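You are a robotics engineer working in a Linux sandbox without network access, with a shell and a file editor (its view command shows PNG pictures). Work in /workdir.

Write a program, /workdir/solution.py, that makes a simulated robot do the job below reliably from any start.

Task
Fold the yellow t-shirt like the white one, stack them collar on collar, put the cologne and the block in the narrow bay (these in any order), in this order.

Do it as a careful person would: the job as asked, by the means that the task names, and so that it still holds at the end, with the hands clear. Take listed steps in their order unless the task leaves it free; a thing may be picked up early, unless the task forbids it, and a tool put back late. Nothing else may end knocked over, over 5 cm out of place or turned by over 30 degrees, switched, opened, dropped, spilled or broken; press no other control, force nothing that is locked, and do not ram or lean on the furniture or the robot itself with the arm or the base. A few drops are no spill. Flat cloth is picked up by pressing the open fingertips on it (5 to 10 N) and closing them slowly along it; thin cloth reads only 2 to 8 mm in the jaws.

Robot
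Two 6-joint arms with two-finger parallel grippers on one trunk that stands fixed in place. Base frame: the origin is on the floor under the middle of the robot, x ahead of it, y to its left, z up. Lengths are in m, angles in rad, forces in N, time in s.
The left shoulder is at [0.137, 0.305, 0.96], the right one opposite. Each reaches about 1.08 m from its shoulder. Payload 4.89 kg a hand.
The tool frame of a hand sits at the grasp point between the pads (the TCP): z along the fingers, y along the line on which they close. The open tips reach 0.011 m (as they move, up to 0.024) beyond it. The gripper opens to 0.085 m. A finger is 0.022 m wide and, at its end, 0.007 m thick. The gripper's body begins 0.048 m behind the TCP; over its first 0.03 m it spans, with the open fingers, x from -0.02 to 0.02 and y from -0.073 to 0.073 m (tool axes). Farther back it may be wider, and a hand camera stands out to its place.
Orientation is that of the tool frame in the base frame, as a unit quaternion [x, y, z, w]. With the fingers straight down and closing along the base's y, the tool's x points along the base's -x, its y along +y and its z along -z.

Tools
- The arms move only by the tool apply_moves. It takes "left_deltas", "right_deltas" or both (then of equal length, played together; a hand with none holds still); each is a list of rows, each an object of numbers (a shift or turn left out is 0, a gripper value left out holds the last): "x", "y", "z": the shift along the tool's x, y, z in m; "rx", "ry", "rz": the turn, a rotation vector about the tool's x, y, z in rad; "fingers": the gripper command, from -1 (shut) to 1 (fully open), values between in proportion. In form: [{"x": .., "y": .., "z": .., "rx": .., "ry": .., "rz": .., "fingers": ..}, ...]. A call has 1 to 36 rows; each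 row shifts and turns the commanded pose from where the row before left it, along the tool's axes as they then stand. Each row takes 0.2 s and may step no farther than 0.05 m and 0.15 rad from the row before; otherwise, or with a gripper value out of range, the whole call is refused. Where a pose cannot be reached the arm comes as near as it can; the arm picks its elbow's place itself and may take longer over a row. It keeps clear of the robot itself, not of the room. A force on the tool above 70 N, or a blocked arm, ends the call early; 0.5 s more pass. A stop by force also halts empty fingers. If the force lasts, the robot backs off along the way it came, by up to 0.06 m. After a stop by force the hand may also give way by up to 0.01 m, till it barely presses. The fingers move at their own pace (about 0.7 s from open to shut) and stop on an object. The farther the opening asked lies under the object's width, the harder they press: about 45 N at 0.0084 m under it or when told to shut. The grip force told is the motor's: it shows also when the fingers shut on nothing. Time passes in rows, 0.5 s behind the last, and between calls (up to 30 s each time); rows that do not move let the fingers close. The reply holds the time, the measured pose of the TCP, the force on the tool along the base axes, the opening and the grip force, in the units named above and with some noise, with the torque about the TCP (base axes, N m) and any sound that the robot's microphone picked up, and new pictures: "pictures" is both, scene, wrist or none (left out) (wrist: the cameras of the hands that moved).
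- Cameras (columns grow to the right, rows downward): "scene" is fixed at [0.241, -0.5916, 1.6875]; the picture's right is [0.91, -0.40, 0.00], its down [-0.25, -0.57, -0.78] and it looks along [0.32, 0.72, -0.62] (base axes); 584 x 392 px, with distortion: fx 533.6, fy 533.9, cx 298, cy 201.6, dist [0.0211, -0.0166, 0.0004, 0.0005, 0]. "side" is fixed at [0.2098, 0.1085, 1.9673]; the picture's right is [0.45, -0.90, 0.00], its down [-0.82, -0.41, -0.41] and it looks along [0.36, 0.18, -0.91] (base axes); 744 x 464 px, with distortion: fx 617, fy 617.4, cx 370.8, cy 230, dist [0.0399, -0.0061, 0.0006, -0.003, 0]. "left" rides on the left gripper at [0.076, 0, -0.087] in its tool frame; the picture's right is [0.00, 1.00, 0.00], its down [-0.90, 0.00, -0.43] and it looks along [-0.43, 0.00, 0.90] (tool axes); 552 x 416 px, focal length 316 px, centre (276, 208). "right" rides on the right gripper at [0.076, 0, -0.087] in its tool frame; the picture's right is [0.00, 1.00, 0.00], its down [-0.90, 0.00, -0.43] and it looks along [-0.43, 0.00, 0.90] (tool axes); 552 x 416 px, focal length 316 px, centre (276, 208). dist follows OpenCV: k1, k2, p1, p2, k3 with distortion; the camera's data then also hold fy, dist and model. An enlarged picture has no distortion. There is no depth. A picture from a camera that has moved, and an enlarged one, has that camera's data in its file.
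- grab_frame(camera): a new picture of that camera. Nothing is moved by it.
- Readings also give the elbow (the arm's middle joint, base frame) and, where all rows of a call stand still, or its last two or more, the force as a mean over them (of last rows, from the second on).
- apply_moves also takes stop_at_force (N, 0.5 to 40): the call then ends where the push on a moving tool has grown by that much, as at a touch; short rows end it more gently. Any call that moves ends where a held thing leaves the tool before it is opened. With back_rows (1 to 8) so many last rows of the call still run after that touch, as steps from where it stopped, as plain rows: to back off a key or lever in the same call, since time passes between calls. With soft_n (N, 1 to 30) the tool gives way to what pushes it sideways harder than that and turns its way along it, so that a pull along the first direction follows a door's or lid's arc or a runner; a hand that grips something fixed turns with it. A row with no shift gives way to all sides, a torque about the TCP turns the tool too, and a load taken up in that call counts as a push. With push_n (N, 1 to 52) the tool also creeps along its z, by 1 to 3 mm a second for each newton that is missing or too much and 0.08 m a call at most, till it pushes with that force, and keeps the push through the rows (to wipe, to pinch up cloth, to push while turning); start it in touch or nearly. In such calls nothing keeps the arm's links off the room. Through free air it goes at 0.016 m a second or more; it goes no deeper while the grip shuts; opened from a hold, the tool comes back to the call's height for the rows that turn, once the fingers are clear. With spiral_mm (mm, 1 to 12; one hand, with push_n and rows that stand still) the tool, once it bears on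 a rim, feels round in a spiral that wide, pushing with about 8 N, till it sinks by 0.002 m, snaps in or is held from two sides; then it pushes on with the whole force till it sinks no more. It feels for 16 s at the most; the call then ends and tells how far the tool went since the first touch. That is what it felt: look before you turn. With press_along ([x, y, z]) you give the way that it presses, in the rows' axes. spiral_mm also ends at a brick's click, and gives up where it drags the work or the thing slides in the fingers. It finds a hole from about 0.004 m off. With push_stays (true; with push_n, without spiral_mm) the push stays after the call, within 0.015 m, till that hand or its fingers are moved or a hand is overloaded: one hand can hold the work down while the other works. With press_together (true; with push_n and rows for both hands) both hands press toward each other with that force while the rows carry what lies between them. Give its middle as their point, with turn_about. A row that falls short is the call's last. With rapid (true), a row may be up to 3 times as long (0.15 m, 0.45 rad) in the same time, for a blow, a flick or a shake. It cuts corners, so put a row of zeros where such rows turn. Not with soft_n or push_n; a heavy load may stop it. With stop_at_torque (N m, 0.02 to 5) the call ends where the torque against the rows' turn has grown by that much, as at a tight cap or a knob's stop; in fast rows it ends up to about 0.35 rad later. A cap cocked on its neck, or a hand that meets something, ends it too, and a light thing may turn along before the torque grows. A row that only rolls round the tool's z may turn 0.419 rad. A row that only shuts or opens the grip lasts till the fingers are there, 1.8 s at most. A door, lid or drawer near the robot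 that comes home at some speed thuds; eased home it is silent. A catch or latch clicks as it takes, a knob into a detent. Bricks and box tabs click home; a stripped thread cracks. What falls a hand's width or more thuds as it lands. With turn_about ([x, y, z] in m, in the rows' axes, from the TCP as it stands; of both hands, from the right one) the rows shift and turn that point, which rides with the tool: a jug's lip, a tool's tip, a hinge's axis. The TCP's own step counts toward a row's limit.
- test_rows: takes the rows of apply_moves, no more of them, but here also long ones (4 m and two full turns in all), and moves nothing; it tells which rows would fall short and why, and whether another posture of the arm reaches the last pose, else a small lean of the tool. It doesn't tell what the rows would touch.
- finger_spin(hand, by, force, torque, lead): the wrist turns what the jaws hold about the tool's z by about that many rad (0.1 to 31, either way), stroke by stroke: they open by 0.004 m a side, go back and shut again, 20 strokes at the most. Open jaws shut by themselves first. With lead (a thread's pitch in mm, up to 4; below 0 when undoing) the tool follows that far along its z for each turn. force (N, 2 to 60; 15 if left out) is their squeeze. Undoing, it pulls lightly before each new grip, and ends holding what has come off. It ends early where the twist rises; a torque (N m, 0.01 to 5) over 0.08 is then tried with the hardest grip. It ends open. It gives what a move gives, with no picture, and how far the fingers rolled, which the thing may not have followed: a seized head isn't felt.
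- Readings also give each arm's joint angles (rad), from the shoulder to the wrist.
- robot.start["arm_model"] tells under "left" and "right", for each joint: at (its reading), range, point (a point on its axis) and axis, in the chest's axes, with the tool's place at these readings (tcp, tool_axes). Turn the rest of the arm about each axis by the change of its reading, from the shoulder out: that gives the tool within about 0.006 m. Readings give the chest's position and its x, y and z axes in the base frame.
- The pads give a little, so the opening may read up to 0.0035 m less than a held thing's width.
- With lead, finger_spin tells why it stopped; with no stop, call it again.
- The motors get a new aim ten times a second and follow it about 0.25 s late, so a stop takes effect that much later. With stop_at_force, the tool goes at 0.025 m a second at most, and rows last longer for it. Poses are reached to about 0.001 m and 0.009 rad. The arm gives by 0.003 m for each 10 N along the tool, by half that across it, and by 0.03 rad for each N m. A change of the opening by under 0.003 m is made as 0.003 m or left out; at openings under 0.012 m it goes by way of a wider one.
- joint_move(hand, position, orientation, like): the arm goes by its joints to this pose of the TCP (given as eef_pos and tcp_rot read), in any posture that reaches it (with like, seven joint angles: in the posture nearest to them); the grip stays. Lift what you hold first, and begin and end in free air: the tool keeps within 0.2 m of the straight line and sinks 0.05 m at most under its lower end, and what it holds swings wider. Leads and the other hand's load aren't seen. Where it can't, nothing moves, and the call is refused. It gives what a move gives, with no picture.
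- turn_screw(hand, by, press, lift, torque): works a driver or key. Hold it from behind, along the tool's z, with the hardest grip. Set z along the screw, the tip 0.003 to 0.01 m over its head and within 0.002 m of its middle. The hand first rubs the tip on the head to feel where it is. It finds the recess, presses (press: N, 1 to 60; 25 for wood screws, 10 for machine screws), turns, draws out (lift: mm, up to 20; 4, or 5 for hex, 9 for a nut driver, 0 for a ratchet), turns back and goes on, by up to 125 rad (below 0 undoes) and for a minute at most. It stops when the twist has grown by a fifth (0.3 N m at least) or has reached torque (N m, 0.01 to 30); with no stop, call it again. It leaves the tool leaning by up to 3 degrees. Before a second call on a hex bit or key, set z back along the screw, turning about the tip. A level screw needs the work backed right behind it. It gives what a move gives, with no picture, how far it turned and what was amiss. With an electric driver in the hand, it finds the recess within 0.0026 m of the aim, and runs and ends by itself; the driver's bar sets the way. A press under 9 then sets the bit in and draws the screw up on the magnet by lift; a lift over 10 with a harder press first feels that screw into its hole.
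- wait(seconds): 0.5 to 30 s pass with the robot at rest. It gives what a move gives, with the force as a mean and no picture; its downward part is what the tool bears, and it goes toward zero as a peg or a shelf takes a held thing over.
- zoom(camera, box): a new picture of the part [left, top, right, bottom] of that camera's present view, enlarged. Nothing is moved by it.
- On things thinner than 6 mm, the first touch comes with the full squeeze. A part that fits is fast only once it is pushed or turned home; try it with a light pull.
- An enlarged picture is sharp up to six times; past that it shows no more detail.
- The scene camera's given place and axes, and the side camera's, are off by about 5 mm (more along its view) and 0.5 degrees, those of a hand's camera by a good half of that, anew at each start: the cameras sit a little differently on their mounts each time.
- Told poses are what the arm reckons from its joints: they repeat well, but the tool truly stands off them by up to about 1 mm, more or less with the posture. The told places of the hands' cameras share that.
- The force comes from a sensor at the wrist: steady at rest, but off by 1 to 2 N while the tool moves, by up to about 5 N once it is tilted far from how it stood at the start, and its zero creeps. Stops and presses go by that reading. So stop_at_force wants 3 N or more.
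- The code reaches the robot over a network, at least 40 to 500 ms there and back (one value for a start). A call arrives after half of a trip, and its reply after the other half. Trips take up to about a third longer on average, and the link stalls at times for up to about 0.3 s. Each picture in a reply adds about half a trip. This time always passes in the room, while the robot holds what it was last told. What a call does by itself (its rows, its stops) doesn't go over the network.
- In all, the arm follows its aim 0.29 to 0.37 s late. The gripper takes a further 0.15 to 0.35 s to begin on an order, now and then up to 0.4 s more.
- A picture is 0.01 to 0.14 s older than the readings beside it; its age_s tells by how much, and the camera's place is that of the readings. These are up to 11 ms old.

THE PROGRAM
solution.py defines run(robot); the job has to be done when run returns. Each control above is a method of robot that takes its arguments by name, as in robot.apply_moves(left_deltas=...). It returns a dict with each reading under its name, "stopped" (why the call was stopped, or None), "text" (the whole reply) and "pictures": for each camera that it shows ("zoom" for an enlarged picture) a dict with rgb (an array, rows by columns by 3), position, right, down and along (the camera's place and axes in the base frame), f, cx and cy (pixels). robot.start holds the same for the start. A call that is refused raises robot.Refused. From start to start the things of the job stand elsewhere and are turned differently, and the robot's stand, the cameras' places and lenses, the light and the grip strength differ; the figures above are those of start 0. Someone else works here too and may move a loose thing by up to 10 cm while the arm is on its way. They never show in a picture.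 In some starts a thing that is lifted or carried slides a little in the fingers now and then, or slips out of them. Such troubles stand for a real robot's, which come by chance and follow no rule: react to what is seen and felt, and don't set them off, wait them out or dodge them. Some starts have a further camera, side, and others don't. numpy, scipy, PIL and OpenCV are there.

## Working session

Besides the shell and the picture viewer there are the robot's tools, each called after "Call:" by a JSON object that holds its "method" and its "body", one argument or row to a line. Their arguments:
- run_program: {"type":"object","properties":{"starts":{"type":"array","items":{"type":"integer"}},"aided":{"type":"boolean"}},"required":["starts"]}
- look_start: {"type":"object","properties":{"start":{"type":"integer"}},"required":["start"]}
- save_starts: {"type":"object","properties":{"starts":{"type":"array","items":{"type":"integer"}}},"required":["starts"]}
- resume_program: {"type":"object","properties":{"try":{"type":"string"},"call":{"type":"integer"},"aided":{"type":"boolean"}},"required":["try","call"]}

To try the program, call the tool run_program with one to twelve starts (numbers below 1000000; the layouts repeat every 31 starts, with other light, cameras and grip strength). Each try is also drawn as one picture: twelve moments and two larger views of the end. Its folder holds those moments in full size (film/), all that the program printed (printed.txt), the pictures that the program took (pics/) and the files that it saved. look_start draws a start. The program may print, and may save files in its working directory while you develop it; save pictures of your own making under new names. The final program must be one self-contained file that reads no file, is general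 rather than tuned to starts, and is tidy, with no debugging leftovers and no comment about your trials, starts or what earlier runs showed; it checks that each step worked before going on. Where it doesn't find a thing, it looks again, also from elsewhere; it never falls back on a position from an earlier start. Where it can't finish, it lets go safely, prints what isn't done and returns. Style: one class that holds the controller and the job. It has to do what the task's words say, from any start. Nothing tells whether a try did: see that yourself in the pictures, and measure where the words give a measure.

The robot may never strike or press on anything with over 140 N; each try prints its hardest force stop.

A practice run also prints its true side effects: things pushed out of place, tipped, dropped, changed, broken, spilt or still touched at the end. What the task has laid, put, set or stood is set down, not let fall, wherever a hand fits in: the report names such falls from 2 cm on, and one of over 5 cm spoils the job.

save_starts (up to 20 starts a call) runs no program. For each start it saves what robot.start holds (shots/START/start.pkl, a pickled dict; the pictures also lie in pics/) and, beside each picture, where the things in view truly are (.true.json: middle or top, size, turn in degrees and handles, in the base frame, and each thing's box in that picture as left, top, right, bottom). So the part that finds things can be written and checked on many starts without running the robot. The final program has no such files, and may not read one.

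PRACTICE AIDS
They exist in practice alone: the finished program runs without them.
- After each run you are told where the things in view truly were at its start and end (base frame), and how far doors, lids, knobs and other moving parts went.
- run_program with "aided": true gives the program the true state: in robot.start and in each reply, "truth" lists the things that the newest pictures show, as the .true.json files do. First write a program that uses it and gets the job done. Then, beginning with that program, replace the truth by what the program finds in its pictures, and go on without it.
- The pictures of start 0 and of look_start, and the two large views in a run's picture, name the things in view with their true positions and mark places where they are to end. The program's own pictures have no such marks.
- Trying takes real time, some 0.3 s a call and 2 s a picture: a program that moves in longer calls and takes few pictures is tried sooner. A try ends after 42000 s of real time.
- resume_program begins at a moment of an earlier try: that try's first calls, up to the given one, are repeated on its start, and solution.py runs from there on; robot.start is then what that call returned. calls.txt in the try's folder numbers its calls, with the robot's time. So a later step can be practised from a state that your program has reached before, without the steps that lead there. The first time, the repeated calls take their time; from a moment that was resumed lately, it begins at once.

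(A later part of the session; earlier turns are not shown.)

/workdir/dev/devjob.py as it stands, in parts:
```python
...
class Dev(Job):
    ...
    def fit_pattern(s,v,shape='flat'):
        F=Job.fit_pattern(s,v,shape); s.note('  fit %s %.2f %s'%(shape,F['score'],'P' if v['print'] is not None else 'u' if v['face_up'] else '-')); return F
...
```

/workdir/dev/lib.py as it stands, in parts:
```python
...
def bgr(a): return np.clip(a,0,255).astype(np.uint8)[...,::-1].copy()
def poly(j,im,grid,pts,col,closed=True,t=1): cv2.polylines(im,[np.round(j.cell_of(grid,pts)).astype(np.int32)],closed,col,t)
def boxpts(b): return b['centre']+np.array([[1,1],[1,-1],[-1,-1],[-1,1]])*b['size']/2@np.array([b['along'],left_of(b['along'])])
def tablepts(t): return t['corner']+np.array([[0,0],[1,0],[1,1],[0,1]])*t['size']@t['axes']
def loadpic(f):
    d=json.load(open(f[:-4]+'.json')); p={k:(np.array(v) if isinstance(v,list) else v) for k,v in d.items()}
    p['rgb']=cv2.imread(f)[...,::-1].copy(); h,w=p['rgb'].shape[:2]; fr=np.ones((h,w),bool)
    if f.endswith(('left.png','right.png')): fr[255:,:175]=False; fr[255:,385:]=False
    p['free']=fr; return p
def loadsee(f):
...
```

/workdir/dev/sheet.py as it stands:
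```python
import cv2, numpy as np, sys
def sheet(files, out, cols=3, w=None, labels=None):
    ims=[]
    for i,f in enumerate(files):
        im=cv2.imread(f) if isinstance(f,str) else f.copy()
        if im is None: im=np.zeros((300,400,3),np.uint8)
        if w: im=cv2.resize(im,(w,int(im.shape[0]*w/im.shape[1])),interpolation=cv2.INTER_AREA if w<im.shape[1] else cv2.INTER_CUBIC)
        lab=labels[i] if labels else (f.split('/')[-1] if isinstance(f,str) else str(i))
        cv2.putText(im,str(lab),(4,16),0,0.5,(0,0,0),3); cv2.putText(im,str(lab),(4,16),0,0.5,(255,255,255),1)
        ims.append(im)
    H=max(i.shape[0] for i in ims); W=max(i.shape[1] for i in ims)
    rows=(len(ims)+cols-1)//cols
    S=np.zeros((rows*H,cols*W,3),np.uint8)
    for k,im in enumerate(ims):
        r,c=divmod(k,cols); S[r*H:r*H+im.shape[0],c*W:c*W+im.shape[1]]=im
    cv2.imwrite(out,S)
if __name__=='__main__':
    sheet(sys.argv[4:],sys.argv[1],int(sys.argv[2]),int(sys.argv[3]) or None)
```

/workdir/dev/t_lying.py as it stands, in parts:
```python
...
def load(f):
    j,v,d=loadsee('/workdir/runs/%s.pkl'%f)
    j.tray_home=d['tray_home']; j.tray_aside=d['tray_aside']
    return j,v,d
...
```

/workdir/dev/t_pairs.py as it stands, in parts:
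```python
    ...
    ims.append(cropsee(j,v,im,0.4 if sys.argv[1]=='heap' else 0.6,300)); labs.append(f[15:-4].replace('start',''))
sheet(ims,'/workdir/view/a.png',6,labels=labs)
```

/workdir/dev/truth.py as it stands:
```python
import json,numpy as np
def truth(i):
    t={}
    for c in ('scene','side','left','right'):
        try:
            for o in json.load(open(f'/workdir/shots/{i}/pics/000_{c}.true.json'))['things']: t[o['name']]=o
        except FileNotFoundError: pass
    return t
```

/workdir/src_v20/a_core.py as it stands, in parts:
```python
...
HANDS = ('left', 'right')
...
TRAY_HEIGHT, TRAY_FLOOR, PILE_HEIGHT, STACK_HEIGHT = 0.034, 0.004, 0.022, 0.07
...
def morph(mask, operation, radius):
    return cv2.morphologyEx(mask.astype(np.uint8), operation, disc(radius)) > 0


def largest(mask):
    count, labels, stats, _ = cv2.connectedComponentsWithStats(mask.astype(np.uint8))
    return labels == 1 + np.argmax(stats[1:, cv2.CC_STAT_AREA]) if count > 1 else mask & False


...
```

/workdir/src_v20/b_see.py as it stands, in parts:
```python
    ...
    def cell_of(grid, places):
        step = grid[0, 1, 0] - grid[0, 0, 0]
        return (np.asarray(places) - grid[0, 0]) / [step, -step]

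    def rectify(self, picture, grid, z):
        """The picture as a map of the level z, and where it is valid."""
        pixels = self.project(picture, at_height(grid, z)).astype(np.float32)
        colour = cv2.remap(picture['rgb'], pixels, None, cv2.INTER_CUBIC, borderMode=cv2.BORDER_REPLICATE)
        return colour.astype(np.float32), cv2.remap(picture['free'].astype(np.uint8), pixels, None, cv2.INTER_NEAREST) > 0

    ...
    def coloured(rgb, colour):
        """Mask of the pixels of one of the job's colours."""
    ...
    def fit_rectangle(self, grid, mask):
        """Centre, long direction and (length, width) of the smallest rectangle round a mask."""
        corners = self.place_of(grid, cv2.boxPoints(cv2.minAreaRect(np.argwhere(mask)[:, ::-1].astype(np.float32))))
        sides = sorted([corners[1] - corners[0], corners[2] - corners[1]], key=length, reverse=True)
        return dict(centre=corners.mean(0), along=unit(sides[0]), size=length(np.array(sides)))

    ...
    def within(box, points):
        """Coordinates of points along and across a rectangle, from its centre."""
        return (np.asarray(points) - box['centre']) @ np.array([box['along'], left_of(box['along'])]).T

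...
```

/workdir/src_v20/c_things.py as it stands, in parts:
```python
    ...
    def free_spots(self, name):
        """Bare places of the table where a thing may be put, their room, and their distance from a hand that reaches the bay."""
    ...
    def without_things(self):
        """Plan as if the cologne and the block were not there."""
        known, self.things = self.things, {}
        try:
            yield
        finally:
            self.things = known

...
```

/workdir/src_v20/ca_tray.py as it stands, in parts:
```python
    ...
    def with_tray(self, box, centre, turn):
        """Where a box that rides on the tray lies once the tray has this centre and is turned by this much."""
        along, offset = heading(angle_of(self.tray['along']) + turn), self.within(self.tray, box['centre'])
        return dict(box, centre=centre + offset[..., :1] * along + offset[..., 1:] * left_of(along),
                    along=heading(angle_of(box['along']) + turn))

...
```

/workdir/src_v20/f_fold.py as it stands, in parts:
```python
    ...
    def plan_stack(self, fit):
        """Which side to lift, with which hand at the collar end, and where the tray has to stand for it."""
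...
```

```bash
cd /workdir; cat dev/brief.sh; cat runs/023_start63/log.txt | cut -c1-220; echo; tail -30 runs/023_start83/log.txt | cut -c1-200
```

```text
#!/bin/bash
for d in "$@"; do echo "== ${d##*_start}"; grep -v "  see\|  fit\| at \[\|hangs\|pinch\|order\|moving\|putting\|table is\|  flat:\|  pat" $d/log.txt | cut -c1-260 | sed 's/hanging the shirt by two corners/C/; s/hanging the shirt by its shoulders/S/; s/hanging the shirt by its hem/H/; s/folding the shirt in two/F/; s/folding the sides under and laying the shirt on the white one/W/; s/pulling the shirt within reach of both hands/pull/; s/sliding the tray/tray/; s/drawing the shirt out by one corner/DRAW/; s/the hold on the shirt was lost/LOST/' | awk '{t=substr($0,7,4); s=substr($0,12); if (length(s)<6) printf "%s ",s; else printf "\n   [%s] %s\n   ",t,s}' | grep -v "^ *$"; done
   18|  16 the table is 0.740 m high
   21|  20   cologne at [0.763 0.132]  q0.82 err [0.001 0.001] tilt 0
   21|  20   block at [0.854 0.306]  q0.89 err [0.002 0.001] tilt 0
   23|  25   see01 area 0.0349 (0.24, 0.813) call 12
   23|  58 moving the cologne aside
   63|  94   cologne at [0.742 0.799]  q0.77 err [0.004 0.001] tilt 0
   63|  94 moving the block aside
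   93| 122   block at [0.661 0.881]  q0.94 err [0.002 0.002] tilt 0
   97| 126   see02 area 0.0349 (0.24, 0.813) call 39
   97| 126   fit flat 0.13 -
   97| 126 hanging the shirt by two corners
  112| 333   pinch l z5 t0.0 w4 F3 r z9 t0.6 w4 F4
  120| 514 the shirt hangs 0.38 m wide
  131| 687 FELL SHORT left now [ 0.558  0.471  1.009 -0.072  0.089  0.017  0.074] want [ 0.42   0.42   1.04  -0.     0.     0.     0.085] | [ 0.558  0.471  1.009 -0.072  0.089  0.017  0.074] [0.538 0.398 0.834 0.528 0.08
  144| 698   see03 area 0.0923 (0.62, 0.779) call 56
  144| 698   fit flat 0.36 P
  144| 698   flat: top 0.50 sides 13.80 hem 7.25 chest 0.80 waist 0.63
  144| 698 hanging the shirt by its shoulders
  163| 905   pinch l z2 t0.0 w3 F3 r z9 t0.6 w3 F4
  168| 989 the shirt hangs 0.24 m wide
  186|1122   see04 area 0.1249 (0.83, 0.769) call 71
  186|1122   fit flat 0.46 P
  186|1122   flat: top 0.98 sides 0.59 hem 0.67 chest 0.00 waist 0.01
  186|1122 folding the shirt in two
  204|1323   pinch l z3 t0.0 w4 F3 r z4 t0.1 w4 F3
  209|1403 the shirt hangs 0.30 m wide
  230|1534   see05 area 0.0711 (0.5, 0.779) call 84
  230|1535   fit halved 0.54 P
  230|1535   halved: length 0.26 fold 0.21 top 0.20 chest 0.00
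  238|1544 sliding the tray
  267|1573   see06 area 0.0712 (0.5, 0.779) call 100
  267|1573   fit halved 0.54 P
  267|1573   halved: length 0.25 fold 0.18 top 0.20 chest 0.00
  270|1578   order -1 side -1
  270|1578 folding the sides under and laying the shirt on the white one
  289|1837   pinch l z5 t0.0 w4 F5 r z6 t0.1 w6 F6
  313|2293   see07 area 0.0372 (0.26, 0.8) call 114
  316|2295   folded: edges 0.31 size 0.50 jutting 0.41 middle 0.20 collar 0.12 chest 0.00
  324|2346   pat -0.09 -1 z 0.033 top 0.8
  330|2430   pat -0.09 1 z 0.033 top 0.798
  338|2481   pat -0.03 -1 z 0.035 top 0.797
  344|2529   pat 0.04 -1 z 0.034 top 0.797
  351|2604   pat -0.02 1 z 0.034 top 0.797
  354|2607   see08 area 0.0378 (0.27, 0.797) call 139
  354|2607   folded: edges 0.26 size 0.32 jutting 0.30 middle 0.21 collar 0.05 chest 0.00
  354|2607   FORCED REDO
  354|2607 drawing the shirt out by one corner
  364|2736   pinch l z32 t0.0 w4 F3
  382|3128   see09 area 0.0369 (0.25, 0.798) call 148
  385|3131 sliding the tray
  407|3151   see10 area 0.0366 (0.25, 0.798) call 161
  407|3151   fit flat 0.14 -
  407|3151 hanging the shirt by two corners
  407|3151 pulling the shirt within reach of both hands
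  417|3348   pinch l z9 t0.0 w4 F2
  425|3482   see11 area 0.0403 (0.27, 0.79) call 169
  425|3482   fit flat 0.14 -
  425|3482 hanging the shirt by two corners
  442|3697   pinch l z5 t0.0 w4 F4 r z8 t0.3 w3 F3
  452|3852 the shirt hangs 0.35 m wide
  461|3973 STOP stopped in row 12 (left hand): the arm was blocked (arm near the other arm); the commanded pose is now the measured one w 77 40
  478|3983   see12 area 0.0934 (0.62, 0.775) call 186
  478|3984   fit flat 0.37 P
  478|3984   flat: top 0.57 sides 13.59 hem 7.41 chest 0.00 waist 0.73
  478|3984 hanging the shirt by its shoulders
  500|4179   pinch l z4 t0.0 w2 F3 r z9 t0.6 w3 F4
  506|4220 the shirt hangs 0.27 m wide
  525|4277   see13 area 0.1277 (0.85, 0.773) call 201
  525|4277   fit flat 0.42 P
  525|4277   flat: top 0.57 sides 1.68 hem 0.72 chest 0.00 waist 0.84
  525|4277 hanging the shirt by its hem
  544|4375   pinch l z3 t0.0 w4 F1 r z3 t0.0 w3 F3
  548|4415 the shirt hangs 0.24 m wide
  568|4491   see14 area 0.1288 (0.86, 0.768) call 216
  568|4491   fit flat 0.55 P
  568|4491   flat: top 0.49 sides 0.65 hem 0.15 chest 0.41 waist 0.53
  568|4491 folding the shirt in two
  582|4553   pinch l z3 t0.0 w4 F2 r z4 t0.1 w4 F3
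  587|4602 the shirt hangs 0.29 m wide
  596|4669 FELL SHORT left now [0.632 0.421 0.998 0.078 0.088 0.003 0.064] want [ 0.42   0.42   1.04  -0.     0.     0.     0.085] | [0.632 0.421 0.998 0.078 0.088 0.003 0.064] [0.643 0.377 0.833 0.17  0.177 0.239 0.026]
  596|4669 STOP stopped (left hand): the arm was blocked (arm near the other arm); the commanded pose is now the measured one w 64 26
  597|4670 STOP stopped in row 1 (left hand): the arm was blocked (arm near the other arm); the commanded pose is now the measured one w 64 26
  603|4675   see15 area 0.0747 (0.53, 0.769) call 231
  603|4675   fit halved 0.49 P
  603|4675   halved: length 0.25 fold 0.08 top 0.01 chest 0.00
  612|4683 sliding the tray
  633|4703   see16 area 0.0747 (0.53, 0.769) call 246
  633|4703   fit halved 0.50 P
  633|4703   halved: length 0.24 fold 0.08 top 0.00 chest 0.00
  637|4707   order -1 side -1
  637|4707 folding the sides under and laying the shirt on the white one
  654|4830   pinch l z5 t0.0 w6 F5 r z6 t0.2 w3 F5
  679|5024   see17 area 0.0379 (0.26, 0.818) call 260
  682|5026   folded: edges 1.48 size 1.19 jutting 1.65 middle 0.20 collar 0.20 chest 1.16
  682|5026 drawing the shirt out by one corner
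  696|5125   pinch l z28 t0.0 w4 F3
  713|5220   see18 area 0.0550 (0.37, 0.785) call 271
  717|5222 sliding the tray
  740|5238   see19 area 0.0548 (0.37, 0.785) call 284
  740|5239   fit flat 0.14 -
  740|5239 hanging the shirt by two corners
  758|5336   pinch l z3 t0.0 w3 F3 r z9 t0.4 w5 F4
  765|5399 the shirt hangs 0.37 m wide
  783|5462   see20 area 0.0529 (0.36, 0.782) call 299
  783|5462   fit flat 0.21 -
  783|5462 hanging the shirt by two corners
  805|5598   pinch l z2 t0.0 w4 F3 r z9 t0.3 w3 F4
  811|5647 the shirt hangs 0.35 m wide
  830|5716   see21 area 0.1115 (0.75, 0.766) call 314
  830|5716   fit flat 0.37 P
  830|5716   flat: top 0.49 sides 7.84 hem 3.79 chest 1.09 waist 1.41
  830|5716 hanging the shirt by its shoulders
  830|5717 pulling the shirt within reach of both hands
  849|5804   pinch l z3 t0.0 w4 F3
  860|5840   see22 area 0.1072 (0.74, 0.767) call 325
  860|5840   fit flat 0.37 P
  860|5840   flat: top 0.55 sides 8.26 hem 3.72 chest 1.07 waist 1.39
  860|5840 hanging the shirt by its shoulders
  882|5947   pinch l z3 t0.0 w3 F2 r z8 t0.5 w3 F4
  887|5985 the shirt hangs 0.27 m wide
  906|6047   see23 area 0.1361 (0.91, 0.768) call 340
  906|6047   fit flat 0.62 P
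  906|6047   flat: top 0.59 sides -0.16 hem 0.20 chest 0.00 waist 0.00
  906|6047 folding the shirt in two
  924|6147   pinch l z3 t0.0 w4 F3 r z4 t0.1 w3 F4
  930|6182 the shirt hangs 0.30 m wide
  947|6245   see24 area 0.0733 (0.51, 0.77) call 352
  947|6245   fit halved 0.58 P
  947|6245   halved: length 0.08 fold 0.09 top 0.12 chest 0.14
  956|6251 sliding the tray
  979|6267   see25 area 0.0734 (0.51, 0.77) call 367
  979|6267   fit halved 0.58 P
  979|6267   halved: length 0.08 fold 0.10 top 0.12 chest 0.15
  982|6271   order -1 side -1
  982|6271 folding the sides under and laying the shirt on the white one
 1001|6412   pinch l z4 t0.0 w4 F4 r z10 t0.4 w4 F5
 1026|6646   see26 area 0.0385 (0.27, 0.805) call 381
 1029|6648   folded: edges 0.56 size 0.76 jutting 0.28 middle 0.19 collar 0.19 chest 0.00
 1030|6650 sliding the tray
 1052|6674   cologne at [0.742 0.799]  q0.77 err [0.004 0.001] tilt 0
 1054|6678 putting the cologne into the bay
 1080|6696   cologne at [0.557 0.74 ]  q0.84 err [0.002 0.001] tilt 0
 1082|6698   block at [0.661 0.882]  q0.93 err [0.002 0.003] tilt 0
 1084|6700 putting the block into the bay
 1107|6716   block at [0.485 0.812]  q0.87 err [0.002 0.002] tilt 0
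 1110|6718   cologne at [0.557 0.74 ]  q0.84 err [0.002 0.001] tilt 0
 1113|6720   block at [0.485 0.812]  q0.87 err [0.002 0.002] tilt 0
 1117|6722 the job is done

  675|2206   halved: length 0.05 fold 0.21 top 0.31 chest 0.00
  692|2221   see28 area 0.0737 (0.5, 0.773) call 251
  692|2222   fit halved 0.57 P
  692|2222   halved: length 0.06 fold 0.20 top 0.31 chest 0.00
  710|2238   see29 area 0.0737 (0.5, 0.773) call 258
  710|2238   fit halved 0.57 P
  710|2238   halved: length 0.05 fold 0.21 top 0.31 chest 0.00
  728|2254   see30 area 0.0737 (0.5, 0.773) call 265
  728|2254   fit halved 0.57 P
  728|2254   halved: length 0.06 fold 0.20 top 0.31 chest 0.00
  746|2271   see31 area 0.0735 (0.5, 0.773) call 272
  746|2271   fit halved 0.57 P
  746|2271   halved: length 0.02 fold 0.20 top 0.30 chest 0.00
  763|2287   see32 area 0.0737 (0.5, 0.773) call 279
  763|2288   fit halved 0.56 P
  763|2288   halved: length 0.02 fold 0.22 top 0.32 chest 0.00
  781|2302   see33 area 0.0735 (0.5, 0.773) call 286
  781|2302   fit halved 0.57 P
  781|2302   halved: length 0.07 fold 0.21 top 0.30 chest 0.00
  798|2316   see34 area 0.0737 (0.5, 0.773) call 293
  802|2319   cologne at [ 0.829 -0.002]  q0.76 err [0.006 0.002] tilt 0
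  810|2326 putting the cologne into the bay
  840|2351   cologne at [0.755 0.265]  q0.83 err [ 0.002 -0.001] tilt 0
  843|2353   block at [0.704 0.032]  q0.95 err [ 0.002 -0.002] tilt 0
  847|2357 putting the block into the bay
  866|2371   block at [0.704 0.032]  q0.95 err [ 0.002 -0.002] tilt 0
  900|2399   block at [0.755 0.165]  q0.89 err [ 0.003 -0.   ] tilt 0
  903|2401   cologne at [0.754 0.265]  q0.81 err [ 0.001 -0.001] tilt 0
  906|2403   block at [0.755 0.165]  q0.89 err [ 0.003 -0.   ] tilt 0
  910|2406 not done: fold the yellow t-shirt and stack it on the white one
```

```bash
cd /workdir/dev; cat lib.py | head -60; cat t_home.py; python3 - <<'E'
import pickle,glob,numpy as np
np.set_printoptions(precision=3,suppress=True)
for f in sorted(glob.glob('/workdir/runs/023_start63/see*.pkl')):
    d=pickle.load(open(f,'rb')); print(f[-9:],d['tray']['centre'],d['tray']['along'],d['pile']['centre'],d['pile']['along'],d['bay']['centre'],d['tray_home']['centre'],d['tray_home']['along'])
E
tail -30 /workdir/runs/023_start63/calls.txt | cut -c1-150; ls /workdir/runs/023_start63/pics | tail -20
```

```text
import glob,pickle,sys,time,json
sys.path.insert(0,'/workdir/dev')
from sheet import sheet
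from truth import truth
exec(''.join(open(f).read() for f in sorted(glob.glob('/workdir/src/[a-y]*_*.py'))))
np.set_printoptions(precision=3,suppress=True,linewidth=220)
class Fake:
    def __init__(s,i): s.start=pickle.load(open(f'/workdir/shots/{i}/start.pkl','rb'))
def bgr(a): return np.clip(a,0,255).astype(np.uint8)[...,::-1].copy()
def poly(j,im,grid,pts,col,closed=True,t=1): cv2.polylines(im,[np.round(j.cell_of(grid,pts)).astype(np.int32)],closed,col,t)
def boxpts(b): return b['centre']+np.array([[1,1],[1,-1],[-1,-1],[-1,1]])*b['size']/2@np.array([b['along'],left_of(b['along'])])
def tablepts(t): return t['corner']+np.array([[0,0],[1,0],[1,1],[0,1]])*t['size']@t['axes']
def loadpic(f):
    d=json.load(open(f[:-4]+'.json')); p={k:(np.array(v) if isinstance(v,list) else v) for k,v in d.items()}
    p['rgb']=cv2.imread(f)[...,::-1].copy(); h,w=p['rgb'].shape[:2]; fr=np.ones((h,w),bool)
    if f.endswith(('left.png','right.png')): fr[255:,:175]=False; fr[255:,385:]=False
    p['free']=fr; return p
def loadsee(f):
    d=pickle.load(open(f,'rb')); n=d['rgb'].shape[0]; grid=Job.grid(d['centre'],n*MAP_STEP+1e-6,MAP_STEP); mask=np.unpackbits(d['mask'])[:n*n].reshape(n,n)>0
    o=max(cv2.findContours(mask.astype(np.uint8),cv2.RETR_EXTERNAL,cv2.CHAIN_APPROX_NONE)[0],key=len)
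    v=dict(grid=grid,rgb=d['rgb'].astype(np.float32),mask=mask,outline=Job.place_of(grid,o[:,0]),area=mask.sum()*1e-6)
    import re; j=Job(Fake(int(re.search(r'start(\d+)',f).group(1))%31))
    for k in('table','tray','pile','things','z','bay'): setattr(j,k,d.get(k))
    for t in j.things.values(): t.setdefault('lying',False)
    v=j.describe(grid,v['rgb'],mask); j.shirt_at=grid[mask].mean(0); j.shirt_outline=v['outline'][::8]
    return j,v,d
def cropsee(j,v,im,size=0.6,out=None):
    c=j.cell_of(v['grid'],(v['outline'].min(0)+v['outline'].max(0))/2); n=int(size*1000); r=cv2.getRectSubPix(im,(n,n),(float(c[0]),float(c[1])))
    return cv2.resize(r,(out,out),interpolation=cv2.INTER_AREA) if out else r
from lib import *
for R in sorted(glob.glob('/workdir/runs/022*')):
    j,v,d=loadsee(R+'/see04.pkl')
    for k in('tray_home','tray_aside'): setattr(j,k,d[k])
    for name,hold,side in(('C',CORNER_HOLD,1),('C',CORNER_HOLD,-1),('S',SHOULDER_HOLD,1),('S',SHOULDER_HOLD,-1),('H',HALF_HOLD,None)):
        p=j.plan_lay(hold,side); line=j.line_of(p['left'][1],p['right'][1]); j.twist={'left':-np.pi,'right':0.0}
        P=j.between((p['left'][1]+p['right'][1])/2,line,hold['span'],0.01)
        if name=='H': P=j.trailing(P,p['along'])
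        P={h:j.shifted(q,[0,0,0.08]) for h,q in P.items()}; j.now=lambda h:P[h]
        def gaps(groups):
            poses=dict(P); out=[]
            for g in groups:
                ways={h:[poses[h],*j.route(h,j.home(h),0.2)] for h in g}; ways={h:np.concatenate([np.linspace(*l,10) for l in zip(w,w[1:])]) for h,w in ways.items()}
                out.append(j.arm_gap({**poses,**ways}).min()); poses.update({h:j.home(h) for h in g})
            return min(out)
        opts=[[['left','right']],[['left'],['right']],[['right'],['left']]]
        c=[j.crowding(o) for o in opts]; g=[gaps(o) for o in opts]
        if min(g)<0.0: print(R[18:],name,'start %.3f'%j.arm_gap(P),np.array(g),'best',int(np.argmin(c)),'%.3f'%g[int(np.argmin(c))])
see01.pkl [0.424 0.671] [-0.688 -0.726] [0.448 0.695] [0.68  0.733] [0.517 0.769] [0.424 0.671] [-0.688 -0.726]
see02.pkl [0.424 0.671] [-0.688 -0.726] [0.448 0.695] [0.68  0.733] [0.517 0.769] [0.424 0.671] [-0.688 -0.726]
see03.pkl [0.424 0.671] [-0.688 -0.726] [0.448 0.695] [0.68  0.733] [0.517 0.769] [0.424 0.671] [-0.688 -0.726]
see04.pkl [0.424 0.671] [-0.688 -0.726] [0.448 0.695] [0.68  0.733] [0.517 0.769] [0.424 0.671] [-0.688 -0.726]
see05.pkl [0.424 0.671] [-0.688 -0.726] [0.448 0.695] [0.68  0.733] [0.517 0.769] [0.424 0.671] [-0.688 -0.726]
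see06.pkl [0.526 0.513] [-0.248 -0.969] [0.523 0.473] [-0.196 -0.981] [0.561 0.649] [0.424 0.671] [-0.688 -0.726]
see07.pkl [0.526 0.514] [-0.25  -0.968] [0.522 0.473] [-0.185 -0.983] [0.561 0.65 ] [0.424 0.671] [-0.688 -0.726]
see08.pkl [0.526 0.514] [-0.25  -0.968] [0.522 0.473] [-0.185 -0.983] [0.561 0.65 ] [0.424 0.671] [-0.688 -0.726]
see09.pkl [0.526 0.514] [-0.25  -0.968] [0.522 0.473] [-0.185 -0.983] [0.561 0.65 ] [0.424 0.671] [-0.688 -0.726]
see10.pkl [0.423 0.675] [-0.688 -0.726] [0.409 0.633] [-0.6 -0.8] [0.52  0.776] [0.424 0.671] [-0.688 -0.726]
see11.pkl [0.423 0.675] [-0.688 -0.726] [0.409 0.633] [-0.6 -0.8] [0.52  0.776] [0.424 0.671] [-0.688 -0.726]
see12.pkl [0.423 0.675] [-0.688 -0.726] [0.409 0.633] [-0.6 -0.8] [0.52  0.776] [0.424 0.671] [-0.688 -0.726]
see13.pkl [0.423 0.675] [-0.688 -0.726] [0.409 0.633] [-0.6 -0.8] [0.52  0.776] [0.424 0.671] [-0.688 -0.726]
see14.pkl [0.423 0.675] [-0.688 -0.726] [0.409 0.633] [-0.6 -0.8] [0.52  0.776] [0.424 0.671] [-0.688 -0.726]
see15.pkl [0.423 0.675] [-0.688 -0.726] [0.409 0.633] [-0.6 -0.8] [0.52  0.776] [0.424 0.671] [-0.688 -0.726]
see16.pkl [0.542 0.516] [-0.699 -0.715] [0.528 0.474] [-0.613 -0.79 ] [0.64  0.616] [0.424 0.671] [-0.688 -0.726]
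see17.pkl [0.542 0.516] [-0.7   -0.714] [0.528 0.475] [-0.613 -0.79 ] [0.64  0.616] [0.424 0.671] [-0.688 -0.726]
see18.pkl [0.542 0.516] [-0.702 -0.712] [0.528 0.475] [-0.615 -0.789] [0.64  0.615] [0.424 0.671] [-0.688 -0.726]
see19.pkl [0.424 0.674] [-0.687 -0.727] [0.409 0.632] [-0.6 -0.8] [0.52  0.775] [0.424 0.671] [-0.688 -0.726]
see20.pkl [0.424 0.674] [-0.687 -0.727] [0.409 0.632] [-0.6 -0.8] [0.52  0.775] [0.424 0.671] [-0.688 -0.726]
see21.pkl [0.424 0.674] [-0.687 -0.727] [0.409 0.632] [-0.6 -0.8] [0.52  0.775] [0.424 0.671] [-0.688 -0.726]
see22.pkl [0.424 0.674] [-0.687 -0.727] [0.409 0.632] [-0.6 -0.8] [0.52  0.775] [0.424 0.671] [-0.688 -0.726]
see23.pkl [0.424 0.674] [-0.687 -0.727] [0.409 0.632] [-0.6 -0.8] [0.52  0.775] [0.424 0.671] [-0.688 -0.726]
see24.pkl [0.424 0.674] [-0.687 -0.727] [0.409 0.632] [-0.6 -0.8] [0.52  0.775] [0.424 0.671] [-0.688 -0.726]
see25.pkl [0.541 0.516] [-0.704 -0.71 ] [0.527 0.474] [-0.618 -0.786] [0.64  0.615] [0.424 0.671] [-0.688 -0.726]
see26.pkl [0.541 0.516] [-0.704 -0.71 ] [0.527 0.474] [-0.623 -0.782] [0.64  0.615] [0.424 0.671] [-0.688 -0.726]
399 1059.6 s grab_frame
400 1061.6 s apply_moves
401 1066.0 s apply_moves
402 1068.0 s apply_moves
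403 1072.4 s apply_moves
404 1074.1 s apply_moves
405 1076.1 s apply_moves
406 1077.6 s apply_moves
407 1079.6 s apply_moves
408 1079.7 s grab_frame
409 1081.7 s apply_moves
410 1081.8 s grab_frame
411 1084.3 s apply_moves
412 1084.5 s grab_frame
413 1087.8 s apply_moves
414 1088.0 s grab_frame
415 1089.8 s apply_moves
416 1092.9 s apply_moves
417 1095.5 s apply_moves
418 1099.9 s apply_moves
419 1101.6 s apply_moves
420 1103.6 s apply_moves
421 1105.0 s apply_moves
422 1107.0 s apply_moves
423 1107.2 s grab_frame
424 1110.1 s apply_moves
425 1110.2 s grab_frame
426 1113.1 s apply_moves
427 1113.2 s grab_frame
428 1116.6 s apply_moves
446_left.json
446_left.png
448_left.json
448_left.png
450_left.json
450_left.png
459_left.json
459_left.png
461_left.json
461_left.png
463_left.json
463_left.png
466_left.json
466_left.png
475_left.json
475_left.png
477_left.json
477_left.png
479_left.json
479_left.png
```

```bash
cd /workdir/dev; ls ../runs/023_start63/pics | head -20; python3 - <<'E'
from lib import *
import glob
fs=sorted(glob.glob('/workdir/runs/023_start63/pics/*.png'))[:14]
ims=[cv2.resize(cv2.imread(f),(460,340)) for f in fs if 'zoom' not in f][:12]
for im,f in zip(ims,[f for f in fs if 'zoom' not in f]): cv2.putText(im,f.split('/')[-1],(5,15),0,0.5,(0,0,255),1)
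while len(ims)%3: ims.append(0*ims[0])
cv2.imwrite('/workdir/view/a.png',np.vstack([np.hstack(ims[i:i+3]) for i in range(0,len(ims),3)]))
E
```

```text
000_left.json
000_left.png
000_right.json
000_right.png
000_scene.json
000_scene.png
000_side.json
000_side.png
002_left.json
002_left.png
005_left.json
005_left.png
006_scene.json
006_scene.png
011_left.json
011_left.png
014_left.json
014_left.png
015_zoom.json
015_zoom.png
```

View /workdir/view/a.png

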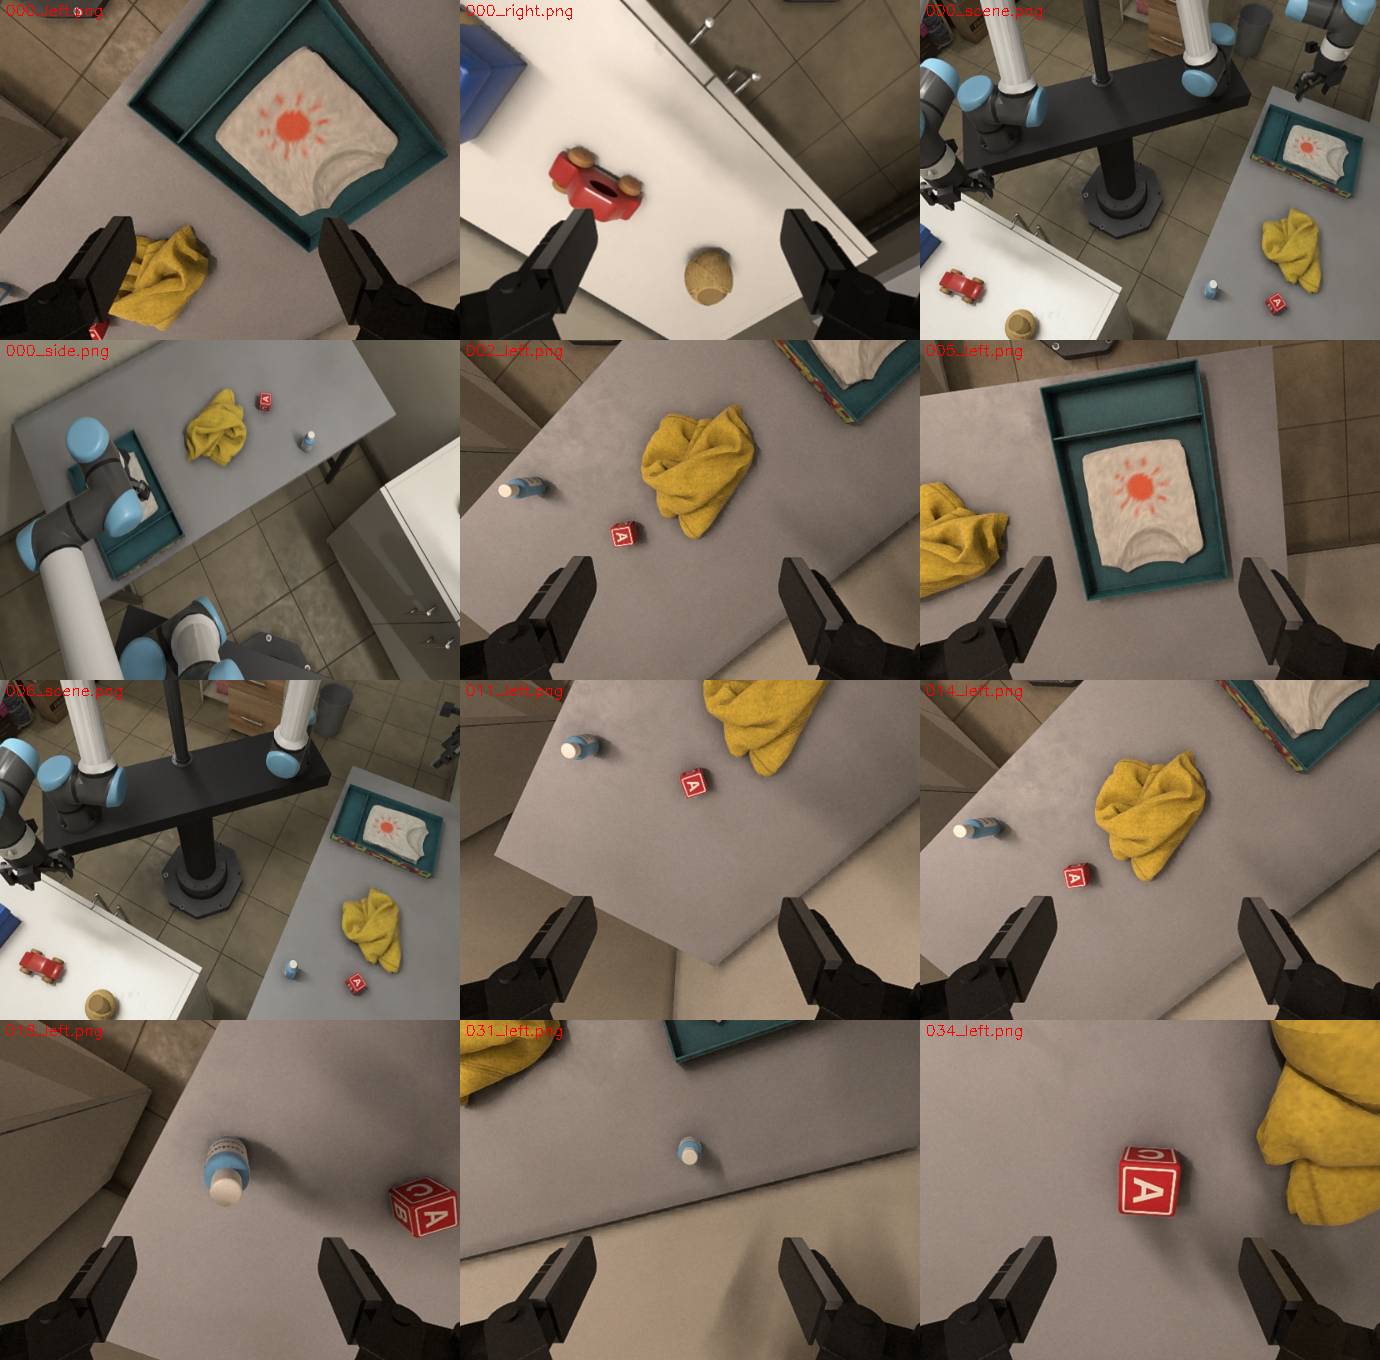

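```bash
cd /workdir/dev; python3 - <<'E'
from lib import *
j,v,d=loadsee('/workdir/runs/023_start63/see01.pkl'); j.gains=d['gains']; print(j.gains)
p=loadpic('/workdir/runs/023_start63/pics/005_left.png'); 
ims=[]
for g in (1.0,j.gains['left']):
  for z in (0.75,0.74):
    j.z=z
    q=dict(p,rgb=p['rgb'].astype(np.float32)*np.float32(g))
    grid=j.grid(j.tray['centre'],0.5,0.001); rgb,valid=j.rectify(q,grid,j.z+TRAY_HEIGHT)
    teal=largest(morph(j.coloured(rgb,'teal')&valid,cv2.MORPH_OPEN,4)); tray=j.fit_rectangle(grid,teal)
    along,across=np.moveaxis(j.within(tray,grid),-1,0); print(tray,along[teal].mean(),teal.sum())
    im=bgr(rgb); im[teal]=im[teal]//2+np.uint8([0,0,120]); ims.append(im)
cv2.imwrite('/workdir/view/a.png',np.vstack([np.hstack(ims[:2]),np.hstack(ims[2:])]))
E
```

```text
{'left': array([0.985, 1.103, 1.219], dtype=float32), None: array([0.944, 1.065, 1.17 ], dtype=float32)}
{'centre': array([0.435, 0.683]), 'along': array([0.692, 0.722]), 'size': array([0.314, 0.237])} 0.08150057661265672 18748
{'centre': array([0.424, 0.67 ]), 'along': array([0.69 , 0.723]), 'size': array([0.358, 0.243])} 0.049663621827353024 24484
{'centre': array([0.423, 0.67 ]), 'along': array([0.691, 0.723]), 'size': array([0.351, 0.239])} -0.01930747190560601 49083
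{'centre': array([0.424, 0.67 ]), 'along': array([0.69 , 0.723]), 'size': array([0.36 , 0.245])} -0.01971581392985324 51448
```

View /workdir/view/a.png

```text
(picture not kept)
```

```bash
cd /workdir/dev; cat ed.py; head -32 ../runs/023_start83/log.txt | cut -c1-170; python3 - <<'E'
from lib import *
j,v,d=loadsee('/workdir/runs/023_start83/see28.pkl')
for k in('tray_home','tray_aside'): setattr(j,k,d[k])
j.shirt_outline=v['outline'][::4]
fit=j.fit_pattern(v,'halved'); plan=j.plan_stack(fit)
with j.without_things(): free=j.plan_stack(fit)
print(plan); print(free); print(j.things); print(j.tray, j.pile)
grid=j.grid(j.table['corner']+j.table['size']/2@j.table['axes'],1.4,0.002); im=np.full(grid.shape[:2]+(3,),255,np.uint8)
poly(j,im,grid,tablepts(j.table),(0,0,0)); poly(j,im,grid,boxpts(j.tray),(120,120,0)); poly(j,im,grid,boxpts(j.pile),(120,120,120)); poly(j,im,grid,v['outline'],(0,200,200))
if free['slide']: poly(j,im,grid,boxpts(j.with_tray(j.tray,*free['slide'])),(0,0,255))
for n,t in j.things.items():
    cv2.circle(im,tuple(int(x) for x in j.cell_of(grid,t['place'])),12,(255,0,0) if n=='cologne' else (0,0,255),2)
    for s in j.free_spots(n)[0]: cv2.circle(im,tuple(int(x) for x in j.cell_of(grid,s)),1,(255,0,0) if n=='cologne' else (0,0,255),1)
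for h in HANDS: cv2.circle(im,tuple(int(x) for x in j.cell_of(grid,j.arms[h]['base'][:2])),500,(0,160,0),1)
cv2.imwrite('/workdir/view/a.png',im)
E
```

```text
def sub(f,a,b,n=1):
    s=open(f).read(); assert s.count(a)>=1,(f,a); open(f,'w').write(s.replace(a,b) if n==0 else s.replace(a,b,n))
def cut(f,a,b,new):
    s=open(f).read(); i=s.index(a); k=s.index(b,i) if b else len(s); open(f,'w').write(s[:i]+new+s[k:])
A,B,C,T,D,E,F,G=('/workdir/src/%s.py'%n for n in('a_core','b_see','c_things','ca_tray','d_cloth','e_open','f_fold','g_job'))
   27|  20 the table is 0.741 m high
   31|  25   cologne at [ 0.703 -0.493]  q0.82 err [ 0.003 -0.002] tilt 0
   31|  25   block at [ 0.912 -0.481]  q0.86 err [ 0.006 -0.003] tilt 0
   34|  32   see01 area 0.0359 (0.24, 0.813) call 15
   34|  77 moving the block aside
   89| 122   block at [0.704 0.033]  q0.95 err [ 0.002 -0.001] tilt 0
   89| 122 moving the cologne aside
  126| 159   cologne at [ 0.822 -0.009]  q0.84 err [0.005 0.001] tilt 0
  129| 163   see02 area 0.0358 (0.24, 0.813) call 44
  129| 163   fit flat 0.13 -
  129| 163 hanging the shirt by two corners
  145| 379   pinch l z5 t0.0 w5 F2 r z5 t0.0 w3 F2
  153| 578 the shirt hangs 0.38 m wide
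  174| 749   see03 area 0.0948 (0.62, 0.778) call 59
  174| 749   fit flat 0.37 P
  174| 749   flat: top 0.63 sides 13.53 hem 7.04 chest 1.00 waist 1.23
  174| 749 hanging the shirt by its shoulders
  202|1086   pinch l z8 t0.7 w3 F2 r z6 t0.4 w2 F2
  209|1177 the shirt hangs 0.32 m wide
  239|1323   see04 area 0.1380 (0.92, 0.765) call 78
  239|1324   fit flat 0.70 P
  239|1324   flat: top 0.48 sides 0.86 hem 0.68 chest 0.00 waist 0.10
  239|1324 folding the shirt in two
  265|1599   pinch l z4 t0.2 w4 F3 r z4 t0.2 w4 F2
  270|1684 the shirt hangs 0.30 m wide
  288|1859   see05 area 0.0737 (0.5, 0.773) call 90
  288|1859   fit halved 0.57 P
  288|1859   halved: length 0.06 fold 0.21 top 0.31 chest 0.00
  306|1876   see06 area 0.0735 (0.5, 0.773) call 97
  306|1876   fit halved 0.57 P
  306|1876   halved: length 0.07 fold 0.23 top 0.31 chest 0.00
  324|1894   see07 area 0.0738 (0.5, 0.773) call 104
{'cost': np.float64(117.79491948188637), 'order': 1, 'side': -1, 'slide': (array([0.794, 0.213]), np.float64(0.0)), 'places': {'left': array([ 0.746, -0.239]), 'right': array([ 0.799, -0.124])}, 'poses': None}
{'cost': np.float64(-0.1560106042399032), 'order': -1, 'side': -1, 'slide': (array([0.794, 0.093]), np.float64(0.0)), 'places': {'left': array([ 0.799, -0.124]), 'right': array([ 0.746, -0.239])}, 'poses': {'left': array([ 0.799, -0.124,  0.743, -2.004, -0.   , -0.   ,  0.036]), 'right': array([ 0.746, -0.239,  0.743,  1.007,  0.   ,  0.   ,  0.036])}}
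{'cologne': {'quality': np.float64(0.8387978142076503), 'place': array([ 0.822, -0.009]), 'yaw': 0.0, 'lying': False}, 'block': {'quality': np.float64(0.9459469761396716), 'place': array([0.704, 0.033]), 'yaw': np.float64(0.47800129614600384), 'lying': False}}
{'centre': array([0.894, 0.213]), 'along': array([ 1.   , -0.021]), 'size': array([0.358, 0.244])} {'centre': array([0.927, 0.211]), 'along': array([1., 0.]), 'size': array([0.225, 0.186])}
```

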